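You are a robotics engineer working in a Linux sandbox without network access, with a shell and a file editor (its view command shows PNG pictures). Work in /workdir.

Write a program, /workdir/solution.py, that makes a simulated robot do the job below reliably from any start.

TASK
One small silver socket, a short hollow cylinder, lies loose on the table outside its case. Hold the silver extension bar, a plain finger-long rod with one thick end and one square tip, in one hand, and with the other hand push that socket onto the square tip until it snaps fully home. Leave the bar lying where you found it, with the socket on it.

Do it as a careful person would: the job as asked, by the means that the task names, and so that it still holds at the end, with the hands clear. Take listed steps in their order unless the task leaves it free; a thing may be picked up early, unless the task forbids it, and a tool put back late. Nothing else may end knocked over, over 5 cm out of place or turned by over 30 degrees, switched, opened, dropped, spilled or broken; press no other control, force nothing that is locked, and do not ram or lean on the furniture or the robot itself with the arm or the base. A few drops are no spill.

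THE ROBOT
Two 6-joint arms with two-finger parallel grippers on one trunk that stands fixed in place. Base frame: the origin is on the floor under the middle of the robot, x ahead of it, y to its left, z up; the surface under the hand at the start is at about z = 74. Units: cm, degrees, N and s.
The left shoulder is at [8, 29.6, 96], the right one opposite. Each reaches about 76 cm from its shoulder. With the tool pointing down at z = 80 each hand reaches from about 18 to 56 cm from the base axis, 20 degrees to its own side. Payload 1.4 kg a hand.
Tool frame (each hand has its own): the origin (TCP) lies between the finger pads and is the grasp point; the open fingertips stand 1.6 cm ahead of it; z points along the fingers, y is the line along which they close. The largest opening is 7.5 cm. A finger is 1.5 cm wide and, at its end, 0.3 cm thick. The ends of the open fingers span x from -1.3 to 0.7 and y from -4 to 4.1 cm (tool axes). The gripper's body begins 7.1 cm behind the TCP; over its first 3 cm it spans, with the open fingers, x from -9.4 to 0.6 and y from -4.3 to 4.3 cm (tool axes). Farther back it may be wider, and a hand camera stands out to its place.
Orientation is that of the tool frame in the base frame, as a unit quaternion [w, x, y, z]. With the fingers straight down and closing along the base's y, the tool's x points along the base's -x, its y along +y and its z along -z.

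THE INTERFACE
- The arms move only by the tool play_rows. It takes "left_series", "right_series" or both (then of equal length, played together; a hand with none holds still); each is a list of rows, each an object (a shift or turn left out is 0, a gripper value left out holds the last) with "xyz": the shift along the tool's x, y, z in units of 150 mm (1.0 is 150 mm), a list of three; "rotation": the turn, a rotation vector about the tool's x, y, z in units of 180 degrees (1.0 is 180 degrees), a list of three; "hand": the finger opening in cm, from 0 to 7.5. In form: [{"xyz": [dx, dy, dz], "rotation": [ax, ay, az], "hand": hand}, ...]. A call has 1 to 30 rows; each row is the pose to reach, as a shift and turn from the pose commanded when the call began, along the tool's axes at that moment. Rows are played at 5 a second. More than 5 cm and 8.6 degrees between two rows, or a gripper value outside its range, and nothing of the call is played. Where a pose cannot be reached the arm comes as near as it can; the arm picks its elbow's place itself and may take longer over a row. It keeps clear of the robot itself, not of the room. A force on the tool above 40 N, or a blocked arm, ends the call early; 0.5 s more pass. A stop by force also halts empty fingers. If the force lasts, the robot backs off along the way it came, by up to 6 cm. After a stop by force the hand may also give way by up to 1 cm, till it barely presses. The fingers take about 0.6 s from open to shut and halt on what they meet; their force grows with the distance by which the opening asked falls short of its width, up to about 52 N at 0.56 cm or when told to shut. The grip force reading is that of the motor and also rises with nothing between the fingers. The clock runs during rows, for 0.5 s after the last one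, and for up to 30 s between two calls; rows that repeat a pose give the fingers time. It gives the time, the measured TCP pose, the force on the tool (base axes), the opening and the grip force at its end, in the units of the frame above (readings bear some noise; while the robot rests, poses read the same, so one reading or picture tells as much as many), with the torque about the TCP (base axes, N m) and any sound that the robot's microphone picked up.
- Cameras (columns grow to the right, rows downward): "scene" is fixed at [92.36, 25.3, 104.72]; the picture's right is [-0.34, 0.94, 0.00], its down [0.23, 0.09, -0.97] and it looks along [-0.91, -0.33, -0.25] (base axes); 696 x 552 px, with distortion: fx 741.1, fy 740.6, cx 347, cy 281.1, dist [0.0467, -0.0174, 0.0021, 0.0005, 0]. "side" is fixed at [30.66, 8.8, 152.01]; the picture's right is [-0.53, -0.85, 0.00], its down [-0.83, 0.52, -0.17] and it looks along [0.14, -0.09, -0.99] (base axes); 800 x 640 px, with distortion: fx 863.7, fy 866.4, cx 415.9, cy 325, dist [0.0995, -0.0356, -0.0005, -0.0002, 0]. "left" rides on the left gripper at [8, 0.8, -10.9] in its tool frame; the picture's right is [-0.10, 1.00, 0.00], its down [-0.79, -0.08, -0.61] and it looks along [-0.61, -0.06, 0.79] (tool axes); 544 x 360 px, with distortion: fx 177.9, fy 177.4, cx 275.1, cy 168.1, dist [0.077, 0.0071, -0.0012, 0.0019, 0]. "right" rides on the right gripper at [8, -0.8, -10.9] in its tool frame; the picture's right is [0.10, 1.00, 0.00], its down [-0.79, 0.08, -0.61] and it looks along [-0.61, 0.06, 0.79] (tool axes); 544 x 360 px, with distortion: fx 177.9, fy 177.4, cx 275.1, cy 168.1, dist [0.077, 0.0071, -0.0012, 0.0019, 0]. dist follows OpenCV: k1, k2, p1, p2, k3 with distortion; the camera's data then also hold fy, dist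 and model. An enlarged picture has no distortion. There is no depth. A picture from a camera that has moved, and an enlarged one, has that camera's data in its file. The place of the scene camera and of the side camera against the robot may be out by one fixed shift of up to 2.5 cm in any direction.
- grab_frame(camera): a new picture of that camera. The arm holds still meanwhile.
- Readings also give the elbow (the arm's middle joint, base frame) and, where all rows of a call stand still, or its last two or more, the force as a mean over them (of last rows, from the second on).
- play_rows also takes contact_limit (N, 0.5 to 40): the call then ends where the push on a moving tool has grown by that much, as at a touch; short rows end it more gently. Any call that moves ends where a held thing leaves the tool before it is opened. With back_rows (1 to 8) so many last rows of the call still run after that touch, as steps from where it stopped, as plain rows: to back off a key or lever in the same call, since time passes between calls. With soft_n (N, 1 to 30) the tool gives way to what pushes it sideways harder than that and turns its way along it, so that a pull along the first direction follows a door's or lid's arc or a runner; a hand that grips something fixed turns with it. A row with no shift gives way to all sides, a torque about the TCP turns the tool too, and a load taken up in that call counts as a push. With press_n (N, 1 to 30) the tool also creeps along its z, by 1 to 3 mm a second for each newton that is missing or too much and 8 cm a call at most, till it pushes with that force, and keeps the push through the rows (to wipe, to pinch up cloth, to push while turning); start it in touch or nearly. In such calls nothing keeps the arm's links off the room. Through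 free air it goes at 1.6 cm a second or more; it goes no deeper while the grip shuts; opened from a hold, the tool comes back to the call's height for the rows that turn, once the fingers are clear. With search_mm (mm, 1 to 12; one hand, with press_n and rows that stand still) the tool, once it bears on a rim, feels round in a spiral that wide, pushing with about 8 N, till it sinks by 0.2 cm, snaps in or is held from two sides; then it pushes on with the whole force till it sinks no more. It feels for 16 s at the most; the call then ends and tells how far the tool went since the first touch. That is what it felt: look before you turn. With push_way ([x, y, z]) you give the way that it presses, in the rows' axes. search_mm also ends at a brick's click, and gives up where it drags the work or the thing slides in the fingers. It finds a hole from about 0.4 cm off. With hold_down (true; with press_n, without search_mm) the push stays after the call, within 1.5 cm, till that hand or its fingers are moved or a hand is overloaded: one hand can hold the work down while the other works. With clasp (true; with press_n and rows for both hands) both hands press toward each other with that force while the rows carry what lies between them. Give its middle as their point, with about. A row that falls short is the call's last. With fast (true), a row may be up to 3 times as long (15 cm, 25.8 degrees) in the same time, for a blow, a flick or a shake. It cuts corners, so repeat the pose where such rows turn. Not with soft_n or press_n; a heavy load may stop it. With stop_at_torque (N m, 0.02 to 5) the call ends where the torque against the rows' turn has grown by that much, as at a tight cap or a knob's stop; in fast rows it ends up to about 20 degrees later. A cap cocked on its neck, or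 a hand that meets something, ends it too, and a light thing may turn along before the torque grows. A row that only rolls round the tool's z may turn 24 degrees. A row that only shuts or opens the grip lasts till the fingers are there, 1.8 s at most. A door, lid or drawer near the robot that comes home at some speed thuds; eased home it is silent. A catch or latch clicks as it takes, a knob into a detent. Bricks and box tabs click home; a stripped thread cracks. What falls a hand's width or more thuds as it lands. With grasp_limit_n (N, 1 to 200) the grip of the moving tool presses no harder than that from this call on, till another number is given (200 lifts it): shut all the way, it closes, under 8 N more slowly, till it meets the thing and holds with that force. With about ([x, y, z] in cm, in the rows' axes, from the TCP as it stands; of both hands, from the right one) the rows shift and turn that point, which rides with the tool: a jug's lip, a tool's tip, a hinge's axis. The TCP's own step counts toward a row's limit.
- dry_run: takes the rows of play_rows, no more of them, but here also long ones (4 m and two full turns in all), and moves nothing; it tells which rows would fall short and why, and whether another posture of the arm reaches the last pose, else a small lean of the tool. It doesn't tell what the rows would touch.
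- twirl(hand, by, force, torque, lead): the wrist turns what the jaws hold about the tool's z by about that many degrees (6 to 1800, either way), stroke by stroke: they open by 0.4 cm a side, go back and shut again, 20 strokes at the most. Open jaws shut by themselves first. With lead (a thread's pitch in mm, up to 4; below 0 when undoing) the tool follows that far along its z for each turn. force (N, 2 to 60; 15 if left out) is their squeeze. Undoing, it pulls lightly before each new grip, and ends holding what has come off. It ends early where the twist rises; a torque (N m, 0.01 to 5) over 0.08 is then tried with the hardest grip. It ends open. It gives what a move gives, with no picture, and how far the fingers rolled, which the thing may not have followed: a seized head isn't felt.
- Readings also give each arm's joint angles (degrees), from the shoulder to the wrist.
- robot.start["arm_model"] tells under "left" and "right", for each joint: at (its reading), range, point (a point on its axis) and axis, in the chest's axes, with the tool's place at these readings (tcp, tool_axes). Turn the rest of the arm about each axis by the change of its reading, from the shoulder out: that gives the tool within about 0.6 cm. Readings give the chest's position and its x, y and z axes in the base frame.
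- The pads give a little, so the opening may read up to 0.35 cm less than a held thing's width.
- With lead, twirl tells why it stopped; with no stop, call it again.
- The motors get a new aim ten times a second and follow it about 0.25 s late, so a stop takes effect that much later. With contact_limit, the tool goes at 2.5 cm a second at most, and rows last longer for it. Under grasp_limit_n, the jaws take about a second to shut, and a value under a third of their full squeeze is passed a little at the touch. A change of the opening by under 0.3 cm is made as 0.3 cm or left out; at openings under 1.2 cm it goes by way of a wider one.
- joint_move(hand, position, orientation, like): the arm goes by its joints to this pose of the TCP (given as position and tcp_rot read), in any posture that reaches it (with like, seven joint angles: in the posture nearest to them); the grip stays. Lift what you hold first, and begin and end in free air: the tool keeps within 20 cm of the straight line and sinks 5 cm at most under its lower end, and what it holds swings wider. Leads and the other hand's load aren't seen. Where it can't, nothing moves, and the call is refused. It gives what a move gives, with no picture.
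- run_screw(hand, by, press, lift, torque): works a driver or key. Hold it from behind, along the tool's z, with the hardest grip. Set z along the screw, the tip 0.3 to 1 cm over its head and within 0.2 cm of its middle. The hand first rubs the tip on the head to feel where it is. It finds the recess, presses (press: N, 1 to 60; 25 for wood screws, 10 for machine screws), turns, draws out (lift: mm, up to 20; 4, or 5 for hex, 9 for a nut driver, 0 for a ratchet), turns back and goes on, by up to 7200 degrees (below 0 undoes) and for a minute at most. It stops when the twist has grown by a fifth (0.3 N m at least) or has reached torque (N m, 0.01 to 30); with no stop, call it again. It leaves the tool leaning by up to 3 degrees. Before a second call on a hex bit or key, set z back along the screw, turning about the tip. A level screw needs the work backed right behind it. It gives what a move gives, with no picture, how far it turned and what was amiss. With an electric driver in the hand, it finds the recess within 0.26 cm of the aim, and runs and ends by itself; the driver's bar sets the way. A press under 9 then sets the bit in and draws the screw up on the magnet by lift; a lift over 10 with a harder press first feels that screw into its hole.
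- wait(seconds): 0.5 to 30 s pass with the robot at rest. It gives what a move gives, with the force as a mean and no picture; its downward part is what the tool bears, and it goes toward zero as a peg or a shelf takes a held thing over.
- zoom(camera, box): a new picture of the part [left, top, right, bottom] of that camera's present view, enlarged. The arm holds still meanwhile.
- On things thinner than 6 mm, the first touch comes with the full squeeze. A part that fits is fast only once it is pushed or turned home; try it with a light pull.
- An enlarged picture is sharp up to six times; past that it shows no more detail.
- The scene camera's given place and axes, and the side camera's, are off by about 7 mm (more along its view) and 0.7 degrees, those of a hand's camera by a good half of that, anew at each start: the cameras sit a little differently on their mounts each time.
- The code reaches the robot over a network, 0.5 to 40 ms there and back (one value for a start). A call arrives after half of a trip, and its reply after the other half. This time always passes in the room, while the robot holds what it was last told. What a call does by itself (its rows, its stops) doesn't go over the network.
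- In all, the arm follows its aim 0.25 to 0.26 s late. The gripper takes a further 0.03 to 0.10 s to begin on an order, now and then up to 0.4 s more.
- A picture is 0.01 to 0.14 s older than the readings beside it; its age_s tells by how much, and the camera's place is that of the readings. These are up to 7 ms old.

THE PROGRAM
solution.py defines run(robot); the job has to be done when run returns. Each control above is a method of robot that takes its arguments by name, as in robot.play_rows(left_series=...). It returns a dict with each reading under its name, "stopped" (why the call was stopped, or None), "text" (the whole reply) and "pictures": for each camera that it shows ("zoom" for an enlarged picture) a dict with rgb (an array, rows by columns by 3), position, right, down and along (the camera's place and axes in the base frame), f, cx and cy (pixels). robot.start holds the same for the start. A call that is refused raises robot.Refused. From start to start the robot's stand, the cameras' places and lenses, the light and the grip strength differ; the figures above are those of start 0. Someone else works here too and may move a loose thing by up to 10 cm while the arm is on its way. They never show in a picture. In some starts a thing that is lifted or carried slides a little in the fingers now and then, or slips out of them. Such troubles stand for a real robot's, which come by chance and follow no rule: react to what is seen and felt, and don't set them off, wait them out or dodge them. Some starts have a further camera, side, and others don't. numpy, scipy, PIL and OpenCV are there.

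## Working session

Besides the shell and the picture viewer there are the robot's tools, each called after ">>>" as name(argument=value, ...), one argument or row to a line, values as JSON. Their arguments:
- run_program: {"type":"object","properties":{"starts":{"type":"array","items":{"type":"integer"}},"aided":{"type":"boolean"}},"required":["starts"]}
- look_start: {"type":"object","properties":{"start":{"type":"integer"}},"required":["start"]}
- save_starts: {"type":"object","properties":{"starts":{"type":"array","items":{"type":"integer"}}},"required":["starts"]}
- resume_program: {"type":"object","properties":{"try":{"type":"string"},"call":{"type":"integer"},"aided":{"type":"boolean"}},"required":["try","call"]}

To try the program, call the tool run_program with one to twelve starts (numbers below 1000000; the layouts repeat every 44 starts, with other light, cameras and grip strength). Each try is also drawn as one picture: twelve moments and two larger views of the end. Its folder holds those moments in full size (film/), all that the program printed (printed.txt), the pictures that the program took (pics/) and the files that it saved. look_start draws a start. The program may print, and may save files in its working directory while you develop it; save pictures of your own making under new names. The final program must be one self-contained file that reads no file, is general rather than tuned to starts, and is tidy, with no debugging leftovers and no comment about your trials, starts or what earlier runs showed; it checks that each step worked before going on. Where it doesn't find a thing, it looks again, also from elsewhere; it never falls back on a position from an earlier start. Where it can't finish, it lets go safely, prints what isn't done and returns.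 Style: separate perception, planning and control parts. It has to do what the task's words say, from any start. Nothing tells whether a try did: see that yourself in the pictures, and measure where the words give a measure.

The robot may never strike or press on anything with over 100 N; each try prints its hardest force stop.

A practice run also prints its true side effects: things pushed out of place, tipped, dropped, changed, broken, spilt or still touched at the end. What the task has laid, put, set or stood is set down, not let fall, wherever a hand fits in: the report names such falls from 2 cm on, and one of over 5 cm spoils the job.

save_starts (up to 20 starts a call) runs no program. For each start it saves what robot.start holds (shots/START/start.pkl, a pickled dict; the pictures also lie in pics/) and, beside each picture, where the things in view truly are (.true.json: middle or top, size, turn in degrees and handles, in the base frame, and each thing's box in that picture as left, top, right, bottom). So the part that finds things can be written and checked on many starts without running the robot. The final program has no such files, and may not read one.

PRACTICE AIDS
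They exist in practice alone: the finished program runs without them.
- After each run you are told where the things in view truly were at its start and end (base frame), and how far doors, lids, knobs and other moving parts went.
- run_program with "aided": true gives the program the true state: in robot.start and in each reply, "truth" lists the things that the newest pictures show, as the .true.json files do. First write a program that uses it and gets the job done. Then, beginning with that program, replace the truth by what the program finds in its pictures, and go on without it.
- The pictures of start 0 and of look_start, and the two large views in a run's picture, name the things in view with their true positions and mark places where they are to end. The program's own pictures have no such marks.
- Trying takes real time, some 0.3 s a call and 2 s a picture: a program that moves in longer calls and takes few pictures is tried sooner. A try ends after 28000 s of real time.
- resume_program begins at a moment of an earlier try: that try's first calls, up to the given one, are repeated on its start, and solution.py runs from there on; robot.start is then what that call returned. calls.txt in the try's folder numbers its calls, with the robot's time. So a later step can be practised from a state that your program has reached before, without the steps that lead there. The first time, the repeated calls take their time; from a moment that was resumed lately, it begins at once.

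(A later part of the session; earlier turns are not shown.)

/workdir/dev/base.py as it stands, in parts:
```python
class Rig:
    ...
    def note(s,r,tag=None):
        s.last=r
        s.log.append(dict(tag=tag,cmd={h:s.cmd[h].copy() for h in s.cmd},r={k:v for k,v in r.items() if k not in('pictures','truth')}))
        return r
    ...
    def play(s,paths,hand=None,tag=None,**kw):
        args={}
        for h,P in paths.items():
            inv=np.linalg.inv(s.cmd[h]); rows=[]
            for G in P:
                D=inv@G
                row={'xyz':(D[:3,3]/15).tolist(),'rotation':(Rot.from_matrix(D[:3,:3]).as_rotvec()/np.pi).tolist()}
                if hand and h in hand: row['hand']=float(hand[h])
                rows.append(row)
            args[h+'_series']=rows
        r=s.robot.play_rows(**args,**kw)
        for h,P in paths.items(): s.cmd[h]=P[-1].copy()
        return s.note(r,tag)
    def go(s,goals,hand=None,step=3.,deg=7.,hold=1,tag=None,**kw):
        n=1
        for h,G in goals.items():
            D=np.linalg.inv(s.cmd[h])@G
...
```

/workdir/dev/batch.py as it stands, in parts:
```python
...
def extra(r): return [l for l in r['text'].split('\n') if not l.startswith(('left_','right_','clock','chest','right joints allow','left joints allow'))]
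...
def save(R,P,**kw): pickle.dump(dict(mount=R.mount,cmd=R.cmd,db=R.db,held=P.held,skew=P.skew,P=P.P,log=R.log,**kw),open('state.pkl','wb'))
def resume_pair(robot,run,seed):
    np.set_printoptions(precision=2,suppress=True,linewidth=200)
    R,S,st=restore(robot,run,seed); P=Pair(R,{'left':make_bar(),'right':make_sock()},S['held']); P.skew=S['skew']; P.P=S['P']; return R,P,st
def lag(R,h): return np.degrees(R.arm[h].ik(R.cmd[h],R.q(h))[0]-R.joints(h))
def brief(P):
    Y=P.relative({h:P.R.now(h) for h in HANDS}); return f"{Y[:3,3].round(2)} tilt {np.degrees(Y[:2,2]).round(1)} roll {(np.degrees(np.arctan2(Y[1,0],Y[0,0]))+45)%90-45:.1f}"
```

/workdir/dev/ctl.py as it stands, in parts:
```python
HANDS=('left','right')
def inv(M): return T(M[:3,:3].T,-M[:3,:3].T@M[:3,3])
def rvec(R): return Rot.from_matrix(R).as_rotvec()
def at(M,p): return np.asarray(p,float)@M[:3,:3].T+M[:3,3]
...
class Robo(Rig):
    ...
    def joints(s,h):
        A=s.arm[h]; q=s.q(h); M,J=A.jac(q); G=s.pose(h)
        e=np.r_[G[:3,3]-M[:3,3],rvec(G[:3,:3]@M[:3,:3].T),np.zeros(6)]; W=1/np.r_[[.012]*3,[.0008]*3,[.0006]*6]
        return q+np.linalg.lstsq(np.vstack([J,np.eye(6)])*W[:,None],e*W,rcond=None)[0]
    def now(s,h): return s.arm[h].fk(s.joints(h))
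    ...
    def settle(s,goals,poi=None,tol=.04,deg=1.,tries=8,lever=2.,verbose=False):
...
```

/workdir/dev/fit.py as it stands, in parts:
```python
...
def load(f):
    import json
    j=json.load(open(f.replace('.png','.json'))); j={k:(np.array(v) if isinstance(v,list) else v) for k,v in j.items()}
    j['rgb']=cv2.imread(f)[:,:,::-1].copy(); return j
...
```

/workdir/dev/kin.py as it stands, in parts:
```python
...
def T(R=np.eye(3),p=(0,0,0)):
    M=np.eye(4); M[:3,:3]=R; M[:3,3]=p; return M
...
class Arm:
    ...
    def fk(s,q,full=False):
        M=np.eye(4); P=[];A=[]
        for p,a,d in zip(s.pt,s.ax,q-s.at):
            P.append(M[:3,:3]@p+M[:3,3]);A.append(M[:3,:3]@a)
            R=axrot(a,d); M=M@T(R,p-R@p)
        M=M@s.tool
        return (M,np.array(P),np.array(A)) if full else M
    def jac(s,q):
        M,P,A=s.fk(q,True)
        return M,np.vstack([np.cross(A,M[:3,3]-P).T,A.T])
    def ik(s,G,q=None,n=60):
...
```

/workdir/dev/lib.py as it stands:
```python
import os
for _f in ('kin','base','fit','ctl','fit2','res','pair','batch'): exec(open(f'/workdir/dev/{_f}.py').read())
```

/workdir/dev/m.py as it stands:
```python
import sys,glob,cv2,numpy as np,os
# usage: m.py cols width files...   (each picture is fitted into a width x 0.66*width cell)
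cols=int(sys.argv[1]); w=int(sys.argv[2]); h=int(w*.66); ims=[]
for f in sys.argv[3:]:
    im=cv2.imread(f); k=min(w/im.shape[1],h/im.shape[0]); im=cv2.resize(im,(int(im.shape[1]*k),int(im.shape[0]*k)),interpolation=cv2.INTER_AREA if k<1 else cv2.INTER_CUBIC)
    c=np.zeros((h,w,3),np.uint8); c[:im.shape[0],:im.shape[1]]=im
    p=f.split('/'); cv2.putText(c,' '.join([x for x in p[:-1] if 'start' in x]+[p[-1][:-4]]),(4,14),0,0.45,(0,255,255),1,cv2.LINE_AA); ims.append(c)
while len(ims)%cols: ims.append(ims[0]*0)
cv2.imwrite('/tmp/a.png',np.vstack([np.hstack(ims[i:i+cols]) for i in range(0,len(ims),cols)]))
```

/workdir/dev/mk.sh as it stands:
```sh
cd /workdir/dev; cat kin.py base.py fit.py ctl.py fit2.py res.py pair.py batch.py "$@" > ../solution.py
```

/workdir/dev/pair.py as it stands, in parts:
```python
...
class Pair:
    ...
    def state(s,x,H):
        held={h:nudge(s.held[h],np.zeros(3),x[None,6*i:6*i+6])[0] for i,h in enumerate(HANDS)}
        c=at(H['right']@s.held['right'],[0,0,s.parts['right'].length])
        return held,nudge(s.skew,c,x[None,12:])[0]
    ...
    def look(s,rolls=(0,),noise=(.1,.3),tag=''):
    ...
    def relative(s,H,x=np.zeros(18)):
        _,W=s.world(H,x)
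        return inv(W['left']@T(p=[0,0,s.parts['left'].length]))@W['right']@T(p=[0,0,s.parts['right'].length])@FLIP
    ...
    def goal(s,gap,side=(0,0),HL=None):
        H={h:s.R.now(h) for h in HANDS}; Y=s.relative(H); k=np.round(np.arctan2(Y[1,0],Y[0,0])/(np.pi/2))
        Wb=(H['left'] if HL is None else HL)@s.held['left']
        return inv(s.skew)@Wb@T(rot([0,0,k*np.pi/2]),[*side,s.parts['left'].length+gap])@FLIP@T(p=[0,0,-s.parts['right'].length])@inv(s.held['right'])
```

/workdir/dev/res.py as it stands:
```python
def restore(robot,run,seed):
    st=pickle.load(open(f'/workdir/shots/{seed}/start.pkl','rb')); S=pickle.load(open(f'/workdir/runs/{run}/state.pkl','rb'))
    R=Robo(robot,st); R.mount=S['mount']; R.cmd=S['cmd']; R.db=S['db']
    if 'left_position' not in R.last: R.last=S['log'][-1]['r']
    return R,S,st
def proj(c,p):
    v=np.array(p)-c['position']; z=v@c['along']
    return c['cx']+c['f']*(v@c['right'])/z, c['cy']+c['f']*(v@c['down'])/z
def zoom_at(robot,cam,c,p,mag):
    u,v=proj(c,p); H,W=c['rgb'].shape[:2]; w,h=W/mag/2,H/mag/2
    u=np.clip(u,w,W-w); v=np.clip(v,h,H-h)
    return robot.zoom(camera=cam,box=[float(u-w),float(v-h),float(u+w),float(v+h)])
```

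>>> resume_program(
  try="010_start0",
  call=131,
)

```text
start 0: the program ran to its end; ended at 191 s after 35 calls; force stops 0; side effects: extension bar was pushed out of place; extension bar is still touched; socket is still touched; picture: runs/013_start0/film.png
truly, at the start (base frame, cm): extension bar middle [48.0, 1.2, 74.7], turned 0.0 degrees; 10 mm socket middle [44.7, -5.0, 74.8], turned -90.0 degrees; 2.1 mm hex key middle [54.8, -19.6, 74.4], turned -170.0 degrees; multimeter dial middle [58.6, 31.0, 77.9], turned to -60.0 degrees (shut -60.0, open 60.0); 2.2 mm hex key middle [56.6, -17.0, 75.7], turned -74.0 degrees; 3 mm hex key middle [56.7, -15.9, 75.7], turned -74.0 degrees; 2.5 mm hex key middle [56.7, -16.5, 75.7], turned -74.0 degrees; 2 mm hex key middle [56.7, -17.2, 75.7], turned -74.0 degrees; 1.5 mm hex key middle [56.8, -17.6, 75.7], turned -74.0 degrees; 1.3 mm hex key middle [56.8, -17.9, 75.7], turned -74.0 degrees; 4 mm hex key middle [55.8, -19.0, 74.2], turned 8.0 degrees; hex key holder middle [58.0, -15.3, 74.9], turned -74.0 degrees; 4.5 mm hex key middle [57.7, -16.6, 75.2], turned -74.0 degrees; 5 mm hex key middle [57.8, -15.9, 75.2], turned -74.0 degrees; 3.5 mm hex key middle [57.8, -17.8, 75.2], turned -74.0 degrees; 6 mm hex key middle [57.8, -15.0, 75.2], turned -74.0 degrees
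truly, at the end (base frame, cm): extension bar middle [36.1, 8.8, 79.6], turned 24.0 degrees; 10 mm socket middle [39.6, 0.1, 79.3], turned 23.0 degrees; 3 mm hex key middle [56.7, -15.9, 75.7], turned -74.0 degrees; 2.5 mm hex key middle [56.7, -16.5, 75.7], turned -74.0 degrees; 6 mm hex key middle [57.8, -15.0, 75.2], turned -74.0 degrees; 2.2 mm hex key middle [56.6, -17.0, 75.7], turned -74.0 degrees; 2 mm hex key middle [56.7, -17.2, 75.7], turned -74.0 degrees; 5 mm hex key middle [57.8, -15.9, 75.2], turned -74.0 degrees; hex key holder middle [58.0, -15.3, 74.9], turned -74.0 degrees; 2.1 mm hex key middle [54.8, -19.6, 74.4], turned -170.0 degrees; 1.5 mm hex key middle [56.8, -17.6, 75.7], turned -74.0 degrees; 4.5 mm hex key middle [57.7, -16.6, 75.2], turned -74.0 degrees; 1.3 mm hex key middle [56.8, -17.9, 75.7], turned -74.0 degrees; 3.5 mm hex key middle [57.8, -17.8, 75.2], turned -74.0 degrees; 4 mm hex key middle [55.8, -19.0, 74.2], turned 8.0 degrees; multimeter dial middle [58.6, 31.0, 77.9], turned to -60.0 degrees (shut -60.0, open 60.0)
truly, parts that move: multimeter dial turns from -60 (shut) to 60 (open) degrees: -60 at the start, -60 to -60 on the way, -60 at the end
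 -0.43  0.27 -0.23 -0.48 -0.53] [-0.09  0.09 -0.3 ]
tiny [-0.2   0.35 -0.47  0.75 -0.59 -0.35] [-0.32 -0.44  0.27 -0.25 -0.45 -0.53] [-0.09  0.09 -0.3 ]
tiny [-0.2   0.35 -0.47  0.75 -0.59 -0.35] [-0.33 -0.43  0.27 -0.25 -0.45 -0.53] [-0.1   0.09 -0.3 ]
tiny [-0.2   0.35 -0.47  0.75 -0.59 -0.35] [-0.32 -0.43  0.26 -0.25 -0.45 -0.53] [-0.1   0.08 -0.3 ]
tiny [-0.2   0.35 -0.47  0.75 -0.59 -0.35] [-0.32 -0.43  0.26 -0.25 -0.45 -0.53] [-0.1   0.08 -0.3 ]
tiny [-0.2   0.35 -0.47  0.75 -0.59 -0.35] [-0.32 -0.43  0.26 -0.25 -0.45 -0.53] [-0.1   0.08 -0.3 ]
tiny [-0.2   0.35 -0.47  0.75 -0.59 -0.35] [-0.3  -0.43  0.26 -0.25 -0.38 -0.52] [-0.1   0.08 -0.3 ]
tiny [-0.2   0.35 -0.47  0.75 -0.59 -0.35] [-0.29 -0.42  0.25 -0.25 -0.38 -0.52] [-0.1   0.07 -0.29]
tiny [-0.2   0.35 -0.47  0.75 -0.59 -0.35] [-0.29 -0.42  0.25 -0.25 -0.38 -0.52] [-0.1   0.07 -0.29]
small [-0.2   0.34 -0.47  0.76 -0.59 -0.35] [-0.25 -0.46  0.25 -0.17 -0.39 -0.52] [-0.08  0.06 -0.3 ]
small [-0.2   0.34 -0.47  0.76 -0.59 -0.35] [-0.25 -0.39  0.25 -0.24 -0.39 -0.52] [-0.08  0.06 -0.26]
small [-0.2   0.34 -0.47  0.76 -0.59 -0.35] [-0.13 -0.44  0.14 -0.17 -0.3  -0.4 ] [-0.09 -0.04 -0.33]
small [-0.2   0.34 -0.47  0.76 -0.59 -0.35] [-0.13 -0.38  0.13 -0.24 -0.3  -0.4 ] [-0.1  -0.04 -0.31]
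small [-0.2   0.34 -0.47  0.76 -0.59 -0.35] [-0.12 -0.38  0.13 -0.36 -0.32 -0.41] [-0.12 -0.07 -0.36]
small [-0.2   0.34 -0.47  0.76 -0.59 -0.35] [-0.12 -0.38  0.15 -0.42 -0.32 -0.41] [-0.12 -0.08 -0.35]
small [-0.2   0.34 -0.47  0.76 -0.59 -0.35] [-0.16 -0.45  0.14 -0.35 -0.3  -0.4 ] [-0.14 -0.06 -0.39]
small [-0.2   0.3  -0.44  0.75 -0.58 -0.35] [-0.16 -0.39  0.15 -0.42 -0.3  -0.4 ] [-0.14 -0.06 -0.36]
small5 [-0.2   0.3  -0.44  0.75 -0.58 -0.35] [-0.16 -0.44  0.14 -0.35 -0.3  -0.4 ] [-0.14 -0.06 -0.38]
small5 [-0.2   0.3  -0.44  0.75 -0.58 -0.35] [-0.11 -0.4   0.12 -0.34 -0.32 -0.41] [-0.12 -0.09 -0.36]
small5 [-0.2   0.3  -0.44  0.75 -0.58 -0.35] [-0.11 -0.47  0.11 -0.27 -0.32 -0.41] [-0.12 -0.09 -0.4 ]
small5 [-0.2   0.3  -0.44  0.75 -0.58 -0.35] [-0.14 -0.4   0.11 -0.34 -0.27 -0.4 ] [-0.15 -0.07 -0.37]
small5 [-0.21  0.29 -0.44  0.76 -0.57 -0.35] [-0.2  -0.44  0.13 -0.35 -0.29 -0.41] [-0.18 -0.04 -0.39]
small5 [-0.21  0.28 -0.44  0.76 -0.58 -0.35] [-0.12 -0.4   0.1  -0.34 -0.32 -0.41] [-0.14 -0.09 -0.37]
small5 [-0.21  0.28 -0.44  0.76 -0.58 -0.35] [-0.12 -0.46  0.1  -0.27 -0.32 -0.41] [-0.14 -0.09 -0.4 ]
small5 [-0.21  0.28 -0.44  0.76 -0.58 -0.35] [-0.12 -0.37  0.05 -0.32 -0.32 -0.41] [-0.15 -0.1  -0.37]
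```

```bash
cd /workdir; head -14 runs/013_start0/printed.txt | cut -c1-120; cat > dev/a13.py <<'E'
exec(open('/workdir/dev/lib.py').read())
np.set_printoptions(precision=2,suppress=True,linewidth=200)
st=pickle.load(open('shots/0/start.pkl','rb')); S=pickle.load(open('runs/011_start0/state.pkl','rb'))
class F: start=st
R=Robo(F)
for e in S['log'][-9:][::2]:
    R.last=e['r']; R.cmd=e['cmd']
    for h,L in (('left',7.5),('right',2.5)):
        q=R.joints(h); M,J=R.arm[h].jac(q); J[:3]/=100
        tau=J.T@np.r_[R.last[h+'_mean force'],R.last[h+'_moment']]; W=M@S['held'][h]
        Jp=J[:3]+np.cross(J[3:].T,(at(W,[0,0,L])-M[:3,3])/100).T
        print(h,'lag',lag(R,h),'tau',-tau,'per N',Jp.T@W[:3,2], 'F',R.last[h+'_mean force'])
E
python3 dev/a13.py
```

```text
go [-0.19  0.4  -0.53  0.79 -0.61 -0.34] [-0.33 -0.61  0.4  -0.25 -0.48 -0.58] [-0.08  0.1  -0.36]
wait [-0.19  0.4  -0.53  0.79 -0.61 -0.34] [-0.32 -0.58  0.36 -0.22 -0.48 -0.57] [-0.08  0.09 -0.35]
wait [-0.19  0.4  -0.53  0.79 -0.61 -0.34] [-0.32 -0.58  0.36 -0.22 -0.48 -0.57] [-0.08  0.09 -0.35]
wait [-0.19  0.4  -0.53  0.79 -0.61 -0.34] [-0.34 -0.5   0.36 -0.23 -0.48 -0.6 ] [-0.08  0.12 -0.3 ]
same [-0.19  0.4  -0.53  0.79 -0.61 -0.34] [-0.34 -0.5   0.36 -0.23 -0.48 -0.6 ] [-0.08  0.12 -0.3 ]
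same [-0.19  0.39 -0.53  0.8  -0.61 -0.34] [-0.34 -0.5   0.35 -0.23 -0.48 -0.6 ] [-0.08  0.11 -0.3 ]
same [-0.19  0.37 -0.52  0.77 -0.58 -0.35] [-0.34 -0.5   0.34 -0.24 -0.47 -0.54] [-0.09  0.11 -0.3 ]
same [-0.19  0.37 -0.52  0.77 -0.58 -0.35] [-0.34 -0.5   0.34 -0.24 -0.47 -0.54] [-0.09  0.11 -0.3 ]
same6 [-0.19  0.35 -0.47  0.75 -0.59 -0.35] [-0.33 -0.45  0.31 -0.26 -0.48 -0.54] [-0.09  0.1  -0.3 ]
same6 [-0.19  0.35 -0.47  0.75 -0.59 -0.35] [-0.33 -0.45  0.31 -0.26 -0.48 -0.54] [-0.09  0.1  -0.3 ]
same6 [-0.2   0.35 -0.47  0.75 -0.59 -0.35] [-0.32 -0.43  0.27 -0.23 -0.48 -0.53] [-0.09  0.09 -0.3 ]
tiny [-0.2   0.35 -0.47  0.75 -0.59 -0.35] [-0.32 -0.44  0.27 -0.25 -0.45 -0.53] [-0.09  0.09 -0.3 ]
tiny [-0.2   0.35 -0.47  0.75 -0.59 -0.35] [-0.33 -0.43  0.27 -0.25 -0.45 -0.53] [-0.1   0.09 -0.3 ]
tiny [-0.2   0.35 -0.47  0.75 -0.59 -0.35] [-0.32 -0.43  0.26 -0.25 -0.45 -0.53] [-0.1   0.08 -0.3 ]
left lag [-0.2   0.35 -0.48  0.75 -0.58 -0.33] tau [-0.17 -0.18 -0.46 -0.26 -0.07 -0.02] per N [ 0.19 -0.1  -0.24 -0.14 -0.12 -0.  ] F [-1.27, 0.25, 0.0]
right lag [ 0.35  0.05 -0.01 -0.52  0.69  0.27] tau [ 0.47  0.33  0.11  0.04 -0.16 -0.  ] per N [ 0.43 -0.07 -0.16 -0.07 -0.17  0.  ] F [0.46, -0.98, 1.08]
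left lag [-0.19  0.35 -0.46  0.7  -0.58 -0.33] tau [-0.02 -0.11 -0.45 -0.28 -0.   -0.06] per N [ 0.19 -0.1  -0.24 -0.14 -0.12 -0.  ] F [-1.28, 0.57, 0.27]
right lag [ 0.45  0.35 -0.56 -0.46  0.17  0.26] tau [ 0.48  0.34 -0.8  -0.26 -0.12  0.04] per N [ 0.43 -0.07 -0.16 -0.08 -0.16  0.  ] F [-1.7, -3.66, 1.97]
left lag [-0.08  0.21 -0.45  0.29 -1.49 -0.36] tau [-0.06 -0.28 -0.88 -0.48 -0.09  0.  ] per N [ 0.19 -0.1  -0.24 -0.14 -0.12 -0.  ] F [-2.43, 1.28, 0.14]
right lag [ 0.66  0.22 -0.56 -0.92 -0.88  0.19] tau [ 1.01 -0.08 -1.32 -0.49 -0.35  0.01] per N [ 0.43 -0.07 -0.17 -0.08 -0.16  0.  ] F [-1.49, -5.06, 1.16]
left lag [ 0.02  0.2  -0.45 -0.29 -2.26 -0.35] tau [ 0.2  -0.14 -0.74 -0.46 -0.16 -0.03] per N [ 0.19 -0.09 -0.23 -0.14 -0.12 -0.  ] F [-1.99, 1.78, 0.56]
right lag [ 0.94  0.44 -1.02 -1.16 -1.73  0.17] tau [ 1.27  0.17 -1.53 -0.57 -0.48 -0.04] per N [ 0.42 -0.08 -0.18 -0.08 -0.16  0.  ] F [-2.0, -6.36, 2.28]
left lag [ 0.36  0.22 -0.51 -1.29 -3.97 -0.36] tau [ 0.91 -0.17 -0.78 -0.51 -0.48 -0.02] per N [ 0.19 -0.08 -0.23 -0.15 -0.12 -0.  ] F [-1.5, 3.8, 0.57]
right lag [ 1.54  0.4  -1.21 -2.12 -3.21  0.18] tau [ 2.2  -0.03 -2.07 -0.82 -0.88 -0.04] per N [ 0.41 -0.07 -0.2  -0.09 -0.16  0.  ] F [-1.38, -8.71, 2.34]
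```

```bash
cd /workdir; cat >> dev/batch.py <<'E'
KP=np.array([80,80,80,10,10,10.])
def contact_jac(R,P,h,q):
    M,J=R.arm[h].jac(q); W=M@P.held[h]; J[:3]+=np.cross(J[3:].T,at(W,[0,0,P.parts[h].length])-M[:3,3]).T; J[:3]/=100
    return J,W
E
cat > dev/e10.py <<'E'
def run(robot):
    R,P,st=resume_pair(robot,'010_start0',0); sc=st['pictures']['scene']
    poi={'right':at(P.held['right'],[0,0,2.5])}
    R.settle({'right':P.goal(.2)},poi=poi,tol=.08,deg=1.5); print(brief(P))
    Wb=R.now('left')@P.held['left']; a=Wb[:3,2]
    q={'left':R.joints('left'),'right':R.arm['right'].ik(P.goal(-.05),R.q('right'))[0]}
    J={h:contact_jac(R,P,h,q[h])[0] for h in HANDS}; bias={'left':np.radians([0,0,0,.5,0,0]),'right':np.zeros(6)}
    def pose(h,f): return R.arm[h].fk(q[h]+bias[h]+J[h][:3].T@(Wb[:3,:3]@f*(1 if h=='left' else -1))/KP)
    R.go({'right':pose('right',[0,0,0])},step=.1); print('touch',brief(P))
    F=2.
    R.go({h:pose(h,[0,0,F]) for h in HANDS},step=.3); print('load',brief(P))
    for k in range(40):
        t=(k+np.arange(1,4)/3)*np.pi/2; r=.3+t*.025
        rr=R.play({h:[pose(h,[x*np.cos(u),x*np.sin(u),F]) for u,x in zip(t,r)] for h in HANDS}); print(k,round(r[-1],2),brief(P),extra(rr))
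        if P.relative({h:R.now(h) for h in HANDS})[2,3]<-.35: break
    zoom_at(robot,'scene',sc,at(Wb,[0,0,7.])-[0,0,1],6)
    P.look(tag='p'); robot.wait(seconds=.5); save(R,P,q=q)
E
bash dev/mk.sh e10.py
```

```text
(no output)
```

>>> resume_program(
  try="010_start0",
  call=131,
)

```text
start 0: the program ran to its end; ended at 177 s after 21 calls; force stops 0; side effects: extension bar was pushed out of place; extension bar is still touched; socket is still touched; picture: runs/014_start0/film.png
truly, at the start (base frame, cm): extension bar middle [48.0, 1.2, 74.7], turned 0.0 degrees; 10 mm socket middle [44.7, -5.0, 74.8], turned -90.0 degrees; 2.1 mm hex key middle [54.8, -19.6, 74.4], turned -170.0 degrees; multimeter dial middle [58.6, 31.0, 77.9], turned to -60.0 degrees (shut -60.0, open 60.0); 2.2 mm hex key middle [56.6, -17.0, 75.7], turned -74.0 degrees; 3 mm hex key middle [56.7, -15.9, 75.7], turned -74.0 degrees; 2.5 mm hex key middle [56.7, -16.5, 75.7], turned -74.0 degrees; 2 mm hex key middle [56.7, -17.2, 75.7], turned -74.0 degrees; 1.5 mm hex key middle [56.8, -17.6, 75.7], turned -74.0 degrees; 1.3 mm hex key middle [56.8, -17.9, 75.7], turned -74.0 degrees; 4 mm hex key middle [55.8, -19.0, 74.2], turned 8.0 degrees; hex key holder middle [58.0, -15.3, 74.9], turned -74.0 degrees; 4.5 mm hex key middle [57.7, -16.6, 75.2], turned -74.0 degrees; 5 mm hex key middle [57.8, -15.9, 75.2], turned -74.0 degrees; 3.5 mm hex key middle [57.8, -17.8, 75.2], turned -74.0 degrees; 6 mm hex key middle [57.8, -15.0, 75.2], turned -74.0 degrees
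truly, at the end (base frame, cm): extension bar middle [36.0, 8.8, 79.5], turned 24.0 degrees; 10 mm socket middle [37.9, 4.4, 79.5], turned 24.0 degrees; 3 mm hex key middle [56.7, -15.9, 75.7], turned -74.0 degrees; 6 mm hex key middle [57.8, -15.0, 75.2], turned -74.0 degrees; 2.5 mm hex key middle [56.7, -16.5, 75.7], turned -74.0 degrees; 2.2 mm hex key middle [56.6, -17.0, 75.7], turned -74.0 degrees; 5 mm hex key middle [57.8, -15.9, 75.2], turned -74.0 degrees; hex key holder middle [58.0, -15.3, 74.9], turned -74.0 degrees; 2 mm hex key middle [56.7, -17.2, 75.7], turned -74.0 degrees; 4.5 mm hex key middle [57.7, -16.6, 75.2], turned -74.0 degrees; 1.5 mm hex key middle [56.8, -17.6, 75.7], turned -74.0 degrees; 2.1 mm hex key middle [54.8, -19.6, 74.4], turned -170.0 degrees; 1.3 mm hex key middle [56.8, -17.9, 75.7], turned -74.0 degrees; 3.5 mm hex key middle [57.8, -17.8, 75.2], turned -74.0 degrees; 4 mm hex key middle [55.8, -19.0, 74.2], turned 8.0 degrees; multimeter dial middle [58.6, 31.0, 77.9], turned to -60.0 degrees (shut -60.0, open 60.0)
truly, parts that move: multimeter dial turns from -60 (shut) to 60 (open) degrees: -60 at the start, -60 to -60 on the way, -60 at the end
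[ 0.   -0.    0.26] tilt [-0.2 -0.1] roll -0.0
touch [-0.14  0.    0.13] tilt [ 0. -0.] roll -0.3
load [-0.2   0.05 -0.19] tilt [ 0.1 -0.5] roll -0.3
0 0.34 [-0.18  0.02 -0.19] tilt [-0.  -0.4] roll -0.3 []
1 0.38 [-0.12  0.05 -0.22] tilt [-0.1 -0.5] roll -0.3 []
2 0.42 [-0.16  0.1  -0.21] tilt [ 0.  -0.6] roll -0.5 []
3 0.46 [-0.19  0.06 -0.25] tilt [-0.  -0.6] roll -0.5 []
4 0.5 [-0.1   0.03 -0.21] tilt [-0.  -0.4] roll -0.4 []
5 0.54 [-0.03  0.02 -0.19] tilt [ 0.2 -0.4] roll -0.2 []
6 0.57 [-0.1   0.08 -0.2 ] tilt [ 0.2 -0.4] roll -0.4 []
7 0.61 [-0.15  0.06 -0.23] tilt [ 0.1 -0.4] roll -0.4 []
8 0.65 [-0.13 -0.02 -0.21] tilt [ 0.3 -0.3] roll -0.3 []
9 0.69 [-0.09  0.01 -0.18] tilt [ 0.2 -0.3] roll -0.1 []
10 0.73 [ 0.    0.12 -0.22] tilt [ 0.3 -0.3] roll -0.0 []
11 0.77 [-0.18  0.15 -0.22] tilt [ 0.1 -0.4] roll -0.4 []
12 0.81 [-0.11  0.03 -0.23] tilt [ 0.2 -0.5] roll -0.3 []
13 0.85 [-0.    0.04 -0.38] tilt [ 0.4 -0.8] roll -0.1 []
p scores [0.54, 0.6, 0.52, 0.51] rel [ 0.03  0.02 -0.28]+-[0.03 0.04 0.11] tilt [ 0.3 -0.6] roll -0.4 skew [ 0.28 -1.58 -0.98] [-1.2 -1.1  0.1]
```

```bash
cd /workdir; tail -1 runs/014_start0/calls.txt; cat > dev/e11.py <<'E'
def run(robot):
    R,P,st=resume_pair(robot,'014_start0',0); sc=st['pictures']['scene']; q=pickle.load(open('/workdir/runs/014_start0/state.pkl','rb'))['q']
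    Wb=R.arm['left'].fk(q['left'])@P.held['left']
    J={h:contact_jac(R,P,h,q[h])[0] for h in HANDS}; bias={'left':np.radians([0,0,0,.5,0,0]),'right':np.zeros(6)}
    def pose(h,f): return R.arm[h].fk(q[h]+bias[h]+J[h][:3].T@(Wb[:3,:3]@f*(1 if h=='left' else -1))/KP)
    for F in (2,3,4,6,8,10,12,15,18,21):
        r=R.go({h:pose(h,[0,0,F]) for h in HANDS},step=.5,hold=3); print(F,brief(P),np.degrees(R.joints('left')-q['left']),np.degrees(R.joints('right')-q['right']),np.round([Wb[:3,2]@r[h+'_mean force'] for h in HANDS],1),extra(r))
        if F in (4,10,21): zoom_at(robot,'scene',sc,at(Wb,[0,0,7.])-[0,0,1],6)
    R.go({h:R.arm[h].fk(R.joints(h)) for h in HANDS},step=.7,hold=3); print('relaxed',brief(P))
    zoom_at(robot,'scene',sc,at(Wb,[0,0,7.])-[0,0,1],6)
    P.look(tag='p'); robot.wait(seconds=.5); save(R,P,q=q)
E
bash dev/mk.sh e11.py
```

```text
152 176.7 s wait
```

>>> resume_program(
  try="014_start0",
  call=152,
)

```text
start 0: the program ran to its end; ended at 201 s after 18 calls; force stops 0; side effects: extension bar was pushed out of place; extension bar is still touched; socket is still touched; picture: runs/015_start0/film.png
truly, at the start (base frame, cm): extension bar middle [48.0, 1.2, 74.7], turned 0.0 degrees; 10 mm socket middle [44.7, -5.0, 74.8], turned -90.0 degrees; 2.1 mm hex key middle [54.8, -19.6, 74.4], turned -170.0 degrees; multimeter dial middle [58.6, 31.0, 77.9], turned to -60.0 degrees (shut -60.0, open 60.0); 2.2 mm hex key middle [56.6, -17.0, 75.7], turned -74.0 degrees; 3 mm hex key middle [56.7, -15.9, 75.7], turned -74.0 degrees; 2.5 mm hex key middle [56.7, -16.5, 75.7], turned -74.0 degrees; 2 mm hex key middle [56.7, -17.2, 75.7], turned -74.0 degrees; 1.5 mm hex key middle [56.8, -17.6, 75.7], turned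 -74.0 degrees; 1.3 mm hex key middle [56.8, -17.9, 75.7], turned -74.0 degrees; 4 mm hex key middle [55.8, -19.0, 74.2], turned 8.0 degrees; hex key holder middle [58.0, -15.3, 74.9], turned -74.0 degrees; 4.5 mm hex key middle [57.7, -16.6, 75.2], turned -74.0 degrees; 5 mm hex key middle [57.8, -15.9, 75.2], turned -74.0 degrees; 3.5 mm hex key middle [57.8, -17.8, 75.2], turned -74.0 degrees; 6 mm hex key middle [57.8, -15.0, 75.2], turned -74.0 degrees
truly, at the end (base frame, cm): extension bar middle [29.7, 15.3, 77.7], turned 55.0 degrees; 10 mm socket middle [40.8, -5.3, 77.2], turned 16.0 degrees; 3 mm hex key middle [56.7, -15.9, 75.7], turned -74.0 degrees; 2.5 mm hex key middle [56.7, -16.5, 75.7], turned -74.0 degrees; 2.1 mm hex key middle [54.8, -19.6, 74.4], turned -170.0 degrees; 2.2 mm hex key middle [56.6, -17.0, 75.7], turned -74.0 degrees; 2 mm hex key middle [56.7, -17.2, 75.7], turned -74.0 degrees; 6 mm hex key middle [57.8, -15.0, 75.2], turned -74.0 degrees; 1.5 mm hex key middle [56.8, -17.6, 75.7], turned -74.0 degrees; hex key holder middle [58.0, -15.3, 74.9], turned -74.0 degrees; 5 mm hex key middle [57.8, -15.9, 75.2], turned -74.0 degrees; 1.3 mm hex key middle [56.8, -17.9, 75.7], turned -74.0 degrees; 4.5 mm hex key middle [57.7, -16.6, 75.2], turned -74.0 degrees; 4 mm hex key middle [55.8, -19.0, 74.2], turned 8.0 degrees; 3.5 mm hex key middle [57.8, -17.8, 75.2], turned -74.0 degrees; socket case lid middle [69.1, -14.9, 76.2], turned to -0.0 degrees (shut 0.0, open 165.0)
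truly, parts that move: multimeter dial turns from -60 (shut) to 60 (open) degrees: -60 at the start, -60 to -60 on the way, -60 at the end; socket case lid turns from 0 (shut) to 165 (open) degrees: -0 at the start, -0 to -0 on the way, -0 at the end
2 [ 0.    0.03 -0.32] tilt [ 0.1 -0.5] roll -0.3 [ 0.18 -0.01  0.37 -0.43 -0.25  0.28] [ 0.24 -0.04  0.12  0.04 -0.57  0.05] [-2.2  0.8] []
3 [ 0.    0.04 -0.39] tilt [ 0.2 -0.9] roll -0.5 [ 0.2   0.01  0.34 -0.47 -0.27  0.01] [ 0.25 -0.04  0.11  0.02 -0.68  0.08] [-2.6  3.1] []
4 [-0.02  0.07 -0.53] tilt [ 0.2 -1.2] roll -0.4 [ 0.19 -0.    0.3  -0.47 -0.34  0.02] [ 0.33 -0.04  0.09 -0.07 -0.78  0.05] [-4.1  3.6] []
6 [-0.02  0.1  -0.72] tilt [-0.1 -1.4] roll -0.3 [ 0.23  0.01  0.19 -0.66 -0.46  0.19] [ 0.34 -0.04  0.07 -0.29 -0.87  0.06] [-6.   5.4] []
8 [ 0.    0.08 -0.97] tilt [-0.1 -2.1] roll -0.3 [ 0.31  0.02  0.2  -0.79 -0.64  0.1 ] [ 0.41  0.02 -0.02 -0.37 -1.18  0.11] [-7.2  6.5] []
10 [-0.    0.13 -1.12] tilt [-0.1 -2.4] roll -0.3 [ 0.31 -0.03  0.1  -0.79 -0.64 -0.1 ] [ 0.49 -0.04  0.01 -0.57 -1.19  0.09] [-7.6  8.4] []
12 [ 0.02  0.14 -1.29] tilt [-0.2 -2.6] roll -0.1 [ 0.37 -0.04  0.04 -0.9  -0.72  0.1 ] [ 0.53 -0.03  0.01 -0.78 -1.29  0.05] [-11.9   9.9] []
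15 [ 0.01  0.18 -1.54] tilt [-0.3 -3.1] roll 0.0 [ 0.36 -0.07 -0.02 -1.   -0.9   0.08] [ 0.65 -0.05 -0.02 -0.99 -1.4   0.09] [-11.7  12.7] []
18 [ 0.05  0.24 -2.1 ] tilt [-0.7 -4.1] roll 0.5 [ 0.49 -0.04 -0.18 -1.3  -1.32  0.51] [ 0.74 -0.04 -0.07 -1.46 -1.99  0.18] [-16.   15.1] ['heard: snap']
STOP stopped in row 7 (right hand): the arm was blocked; the commanded pose is now the measured one
21 [ 0.03  0.01 -0.83] tilt [ 1.2 -0.4] roll 0.1 [ 0.52  0.03 -0.29  0.51  0.24  0.19] [ 1.02  0.02  0.02 -0.28  0.11 -0.04] [-17.6  18.8] ['stops so far: 1', 'stopped in row 7 (right hand): the arm was blocked; the commanded pose is now the measured one']
relaxed [ 5.82  5.89 17.79] tilt [ 0.9 38.1] roll 9.4
p scores [0.46, 0.55, 0.01, 0.06] rel [ 5.84  5.87 17.79]+-[0.2  0.2  0.15] tilt [ 0.9 38.1] roll 9.4 skew [ 0.34 -1.62 -0.71] [-1.2 -1.1  0.1]
```

```bash
cd /workdir; python3 dev/m.py 2 800 runs/014_start0/pics/*zoom.png runs/015_start0/pics/*zoom.png 2>&1; ls runs/014_start0/pics/*.png runs/015_start0/pics/*.png; python3 dev/m.py 2 800 $(ls runs/014_start0/pics/*zoom.png | head -1) $(ls runs/015_start0/pics/*zoom.png | head -3); cat > dev/a14.py <<'E'
exec(open('/workdir/dev/lib.py').read())
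np.set_printoptions(precision=2,suppress=True,linewidth=200)
st=pickle.load(open('shots/0/start.pkl','rb')); S=pickle.load(open('runs/015_start0/state.pkl','rb'))
class F: start=st
R=Robo(F)
for e in S['log'][-5:-1]:
    R.last=e['r']; R.cmd=e['cmd']
    for h in HANDS:
        D=inv(R.pose(h))@R.cmd[h]; print(h,np.linalg.norm(D[:3,3]).round(1),np.degrees(np.linalg.norm(rvec(D[:3,:3]))).round(1),lag(R,h),R.last[h+'_wrist_force'],R.last[h+'_moment'])
print(S['log'][-3]['r'])
E
python3 dev/a14.py | cut -c1-1500
```

```text
runs/014_start0/pics/179_zoom.png
runs/014_start0/pics/180_zoom.png
runs/014_start0/pics/181_zoom.png
runs/015_start0/pics/188_zoom.png
runs/015_start0/pics/192_zoom.png
runs/015_start0/pics/198_zoom.png
runs/015_start0/pics/200_zoom.png
runs/015_start0/pics/201_zoom.png
runs/015_start0/pics/202_zoom.png
left 5.4 13.5 [ 1.28 -0.84 -2.1  -8.2  -7.31 -0.12] [-6.6, 9.0, -1.0] [0.09, -0.05, -0.01]
right 6.4 13.9 [  3.2   -0.49  -1.27  -3.9  -10.03   0.  ] [4.3, -9.2, -0.6] [-0.12, -0.07, -0.12]
left 6.7 17.1 [  1.69  -1.03  -2.55 -10.52  -9.13  -0.08] [-3.6, 10.5, -1.1] [0.17, 0.05, -0.09]
right 8.0 17.6 [  4.    -0.6   -1.57  -4.86 -12.75  -0.02] [4.2, -11.7, -0.8] [-0.09, -0.06, -0.1]
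left 7.9 20.6 [  1.98  -1.29  -2.9  -12.63 -10.72  -0.52] [-7.8, 13.8, -0.4] [0.15, 0.04, -0.13]
right 9.5 20.8 [  4.85  -0.75  -1.84  -5.55 -14.99  -0.1 ] [4.8, -14.7, -1.2] [-0.01, -0.17, -0.17]
left 10.0 26.4 [  2.36  -1.58  -3.3  -16.84 -14.28  -0.2 ] [0.7, 0.6, 0.9] [0.16, 0.07, -0.02]
right 11.9 26.9 [  5.5   -0.94  -2.25  -7.9  -19.92   0.13] [-0.8, -0.5, 0.3] [-0.12, -0.04, -0.04]
{'stopped': None, 'text': "clock: 192.1\nleft_position: [35.55, 11.22, 80.55]\nleft_tcp_rot: [0.086, 0.446, 0.808, -0.376]\nleft_wrist_force: [-7.8, 13.8, -0.4]\nleft_mean force: [-7.03, 14.35, -0.04]\nleft_moment: [0.15, 0.04, -0.13]\nleft_width: 1.6\nleft_gripper_force: 52.1\nleft_joint angles: [16.2, 35.2, 0.0, 107.4, 37.2, 44.6, -41.6]\nleft_elbow: [22.51, 25.18, 117.6]\nright_position: [37.26, 5.06, 81.72]\nright_tcp_rot: [-0.448, 0.797, -0.401, -0.058]\nright_wrist_force: [4.8, -14.7, -1.2]\nright_mean force: [4.75, -14.34, -2.12]\nright_moment: [-0.01, -0.17, -0.17]\nright_width: 1.54\nright_gripper_force: 51.8\nright_joint angles: [46.3, 28.8, 0.0, 131.0, -31.0, 70.6, -70.9]\nright_elbow: [16.19, -19.3, 119.08]\nleft joints allow a turn about the tool's z of: [70.0, -170.0]\nright joints allow a turn about the tool's z of: [190.0, -40.0]\nchest position: [-0.01, -0.0, 95.99]\nchest axes: [[1.0, 0.0, 0.0], [0.0, 1.0, 0.0], [0.0, 0.0, 1.0]]\nheard: snap", 'clock': 192.1, 'left_position': [35.55, 11.22, 80.55], 'left_tcp_rot': [0.086, 0.446, 0.808, -0.376], 'left_wrist_force': [-7.8, 13.8, -0.4], 'left_mean force': [-7.03, 14.35, -0.04], 'left_moment': [0.15, 0.04, -0.13], 'left_width': 1.6, 'left_gripper_force': 52.1, 'left_joint angles': [16.2, 35.2, 0.0, 107.4, 37.2, 44.6, -41.6], 'left_elbow': [22.51, 25.18, 117.6], 'right_position': [37.26, 5.06, 81.72], 'right_tcp_rot': [-0.448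, 0.797, -0.401, -0.058], 'right_wrist_force': [4.8, -14.7, -1.2], 'right_mean force': [4
```

View /tmp/a.png

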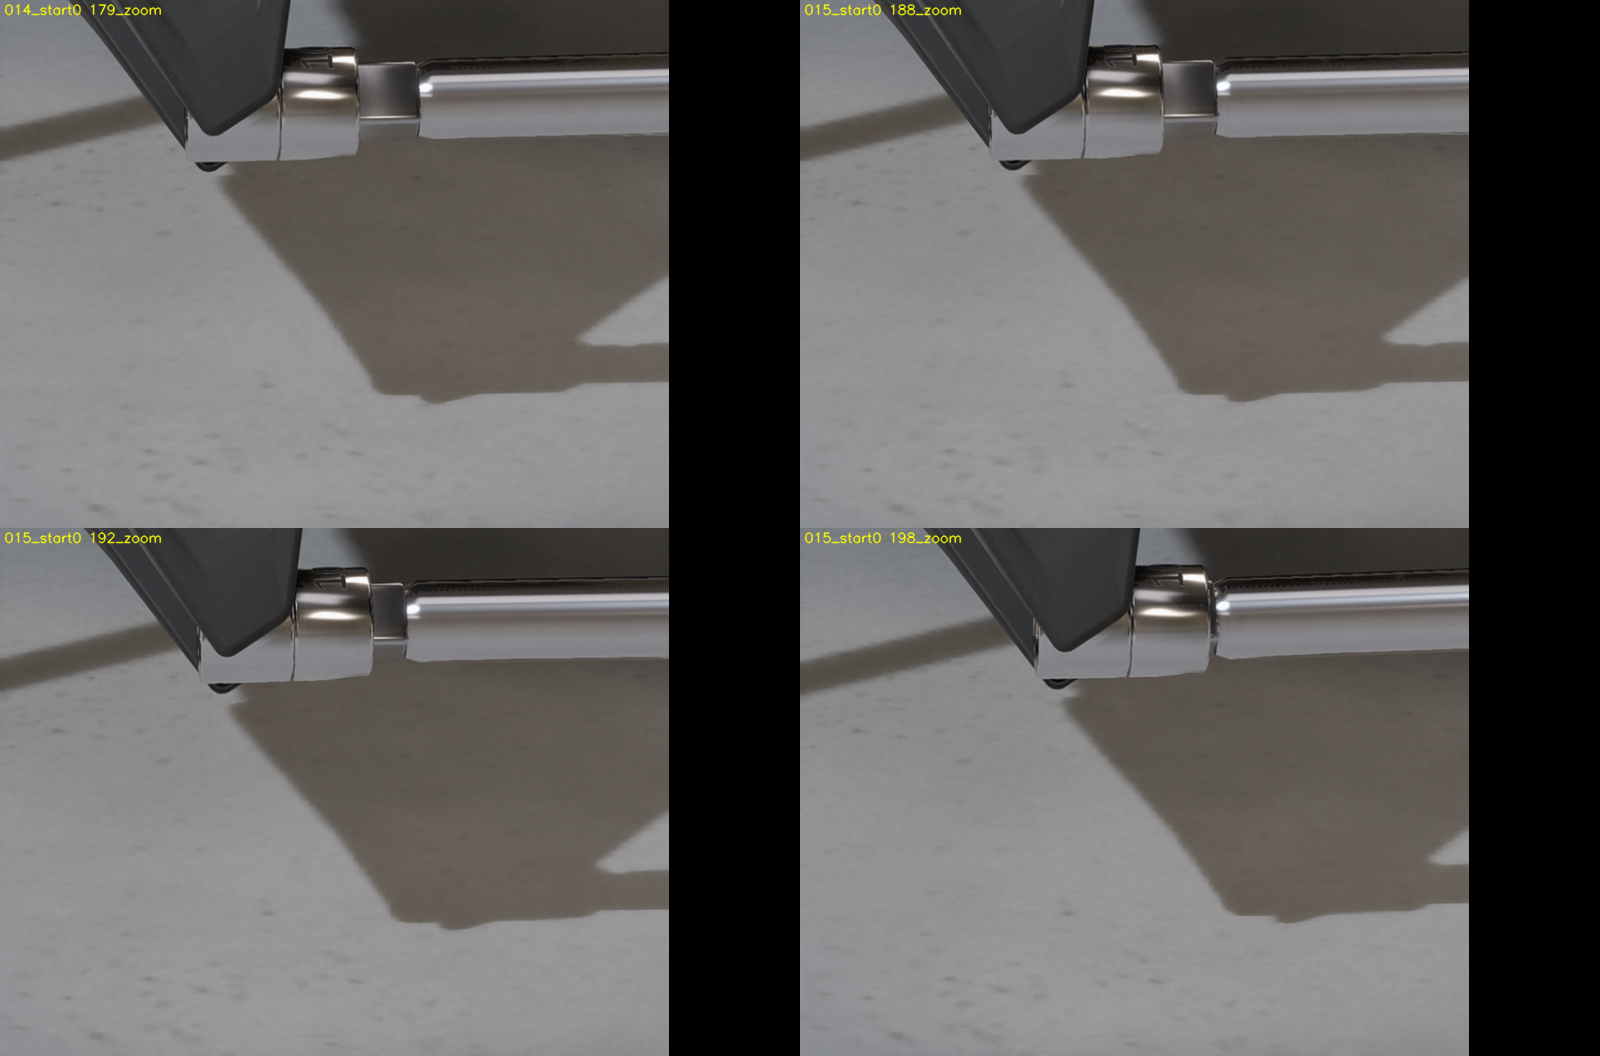

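```bash
cd /workdir; python3 - <<'E'
s=open('dev/base.py').read()
s=s.replace("""        for h,P in paths.items(): s.cmd[h]=P[-1].copy()
        return s.note(r,tag)""","""        for h,P in paths.items(): s.cmd[h]=P[-1].copy()
        if r['stopped']:
            s.last=r
            for h in paths: s.cmd[h]=s.pose(h)
        return s.note(r,tag)""")
open('dev/base.py','w').write(s)
E
cat > dev/e12.py <<'E'
def run(robot):
    R,P,st=resume_pair(robot,'014_start0',0); sc=st['pictures']['scene']; q=pickle.load(open('/workdir/runs/014_start0/state.pkl','rb'))['q']
    Wb=R.arm['left'].fk(q['left'])@P.held['left']
    J={h:contact_jac(R,P,h,q[h])[0] for h in HANDS}; bias={'left':np.radians([0,0,0,.5,0,0]),'right':np.zeros(6)}
    def pose(h,f): return R.arm[h].fk(q[h]+bias[h]+J[h][:3].T@(Wb[:3,:3]@f*(1 if h=='left' else -1))/KP)
    def seq(Fs,pic=False):
        r=R.play({h:[pose(h,[0,0,F]) for F in Fs] for h in HANDS}); print(Fs[-1],max(Fs),brief(P),np.round([Wb[:3,2]@r[h+'_wrist_force'] for h in HANDS],1),extra(r),r['clock'])
        if pic: zoom_at(robot,'scene',sc,at(Wb,[0,0,7.])-[0,0,1],6)
    seq([3,4,5,6,7,8,9,10,10]); seq([8,6,4,2,1,0,0,0],True); seq([-1,-1.5,-1.5]); seq([0,2,4,6,8,10,12,14,14]); seq([15,15,15]); seq([16,16,16]); seq([17,17,17],True)
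    seq([20,23,20,16,12,8,4,2,2],True)
    seq([6,10,14,18,22,26,22,18,14,10,6,2,2])
    seq([6,10,14,18,22,26,26,26,22,18,14,10,6,2,2])
    for F in (0,-2,-4,-6): seq([F,F,F])
    seq([-4,-2,0,0],True)
    P.look(tag='p'); robot.wait(seconds=.5); save(R,P,q=q)
E
bash dev/mk.sh e12.py
```

```text
(no output)
```

>>> resume_program(
  try="014_start0",
  call=152,
)

```text
start 0: the program crashed; ended at 189 s after 10 calls; force stops 0; side effects: extension bar was pushed out of place; extension bar is still touched; socket is still touched; picture: runs/016_start0/film.png
truly, at the start (base frame, cm): extension bar middle [48.0, 1.2, 74.7], turned 0.0 degrees; 10 mm socket middle [44.7, -5.0, 74.8], turned -90.0 degrees; 2.1 mm hex key middle [54.8, -19.6, 74.4], turned -170.0 degrees; multimeter dial middle [58.6, 31.0, 77.9], turned to -60.0 degrees (shut -60.0, open 60.0); 2.2 mm hex key middle [56.6, -17.0, 75.7], turned -74.0 degrees; 3 mm hex key middle [56.7, -15.9, 75.7], turned -74.0 degrees; 2.5 mm hex key middle [56.7, -16.5, 75.7], turned -74.0 degrees; 2 mm hex key middle [56.7, -17.2, 75.7], turned -74.0 degrees; 1.5 mm hex key middle [56.8, -17.6, 75.7], turned -74.0 degrees; 1.3 mm hex key middle [56.8, -17.9, 75.7], turned -74.0 degrees; 4 mm hex key middle [55.8, -19.0, 74.2], turned 8.0 degrees; hex key holder middle [58.0, -15.3, 74.9], turned -74.0 degrees; 4.5 mm hex key middle [57.7, -16.6, 75.2], turned -74.0 degrees; 5 mm hex key middle [57.8, -15.9, 75.2], turned -74.0 degrees; 3.5 mm hex key middle [57.8, -17.8, 75.2], turned -74.0 degrees; 6 mm hex key middle [57.8, -15.0, 75.2], turned -74.0 degrees
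truly, at the end (base frame, cm): extension bar middle [35.9, 9.0, 79.3], turned 25.0 degrees; 10 mm socket middle [37.8, 4.4, 79.3], turned 24.0 degrees; 3 mm hex key middle [56.7, -15.9, 75.7], turned -74.0 degrees; 6 mm hex key middle [57.8, -15.0, 75.2], turned -74.0 degrees; 2.5 mm hex key middle [56.7, -16.5, 75.7], turned -74.0 degrees; 2.2 mm hex key middle [56.6, -17.0, 75.7], turned -74.0 degrees; 5 mm hex key middle [57.8, -15.9, 75.2], turned -74.0 degrees; hex key holder middle [58.0, -15.3, 74.9], turned -74.0 degrees; 2 mm hex key middle [56.7, -17.2, 75.7], turned -74.0 degrees; 4.5 mm hex key middle [57.7, -16.6, 75.2], turned -74.0 degrees; 1.5 mm hex key middle [56.8, -17.6, 75.7], turned -74.0 degrees; 2.1 mm hex key middle [54.8, -19.6, 74.4], turned -170.0 degrees; 1.3 mm hex key middle [56.8, -17.9, 75.7], turned -74.0 degrees; 3.5 mm hex key middle [57.8, -17.8, 75.2], turned -74.0 degrees; 4 mm hex key middle [55.8, -19.0, 74.2], turned 8.0 degrees; multimeter dial middle [58.6, 31.0, 77.9], turned to -60.0 degrees (shut -60.0, open 60.0)
truly, parts that move: multimeter dial turns from -60 (shut) to 60 (open) degrees: -60 at the start, -60 to -60 on the way, -60 at the end
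10 10 [-0.01  0.13 -1.11] tilt [-0.1 -2.5] roll -0.3 [-8.6  9.3] [] 179.0
0 8 [ 0.04  0.   -0.35] tilt [-0.1 -0.6] roll -0.1 [0.5 0.6] [] 181.1
-1.5 -1 [ 0.03 -0.01 -0.06] tilt [-0.3 -0. ] roll -0.1 [ 2.8 -0.8] [] 182.3
14 14 [ 0.06  0.18 -1.45] tilt [-0.2 -2.9] roll -0.1 [-13.1  12.1] [] 184.6
15 15 [ 0.04  0.17 -1.52] tilt [-0.2 -3.1] roll -0.1 [-12.8  12. ] [] 185.8
16 16 [ 0.04  0.18 -1.6 ] tilt [-0.3 -3.3] roll -0.1 [-13.2  13. ] [] 186.9
17 17 [-0.04  0.2  -0.05] tilt [1.5 0.9] roll -1.1 [-1.1  0.3] ['stops so far: 1', 'stopped in row 3 (right hand): the arm was blocked; the commanded pose is now the measured one'] 188.5
Traceback (most recent call last):
  File "solution.py", line 563, in run
    seq([20,23,20,16,12,8,4,2,2],True)
    ~~~^^^^^^^^^^^^^^^^^^^^^^^^^^^^^^^
  File "solution.py", line 560, in seq
    r=R.play({h:[pose(h,[0,0,F]) for F in Fs] for h in HANDS}); print(Fs[-1],max(Fs),brief(P),np.round([Wb[:3,2]@r[h+'_wrist_force'] for h in HANDS],1),extra(r),r['clock'])
  File "solution.py", line 81, in play
    r=s.robot.play_rows(**args,**kw)
Refused: row 1 steps farther than a row can; nothing moved
```

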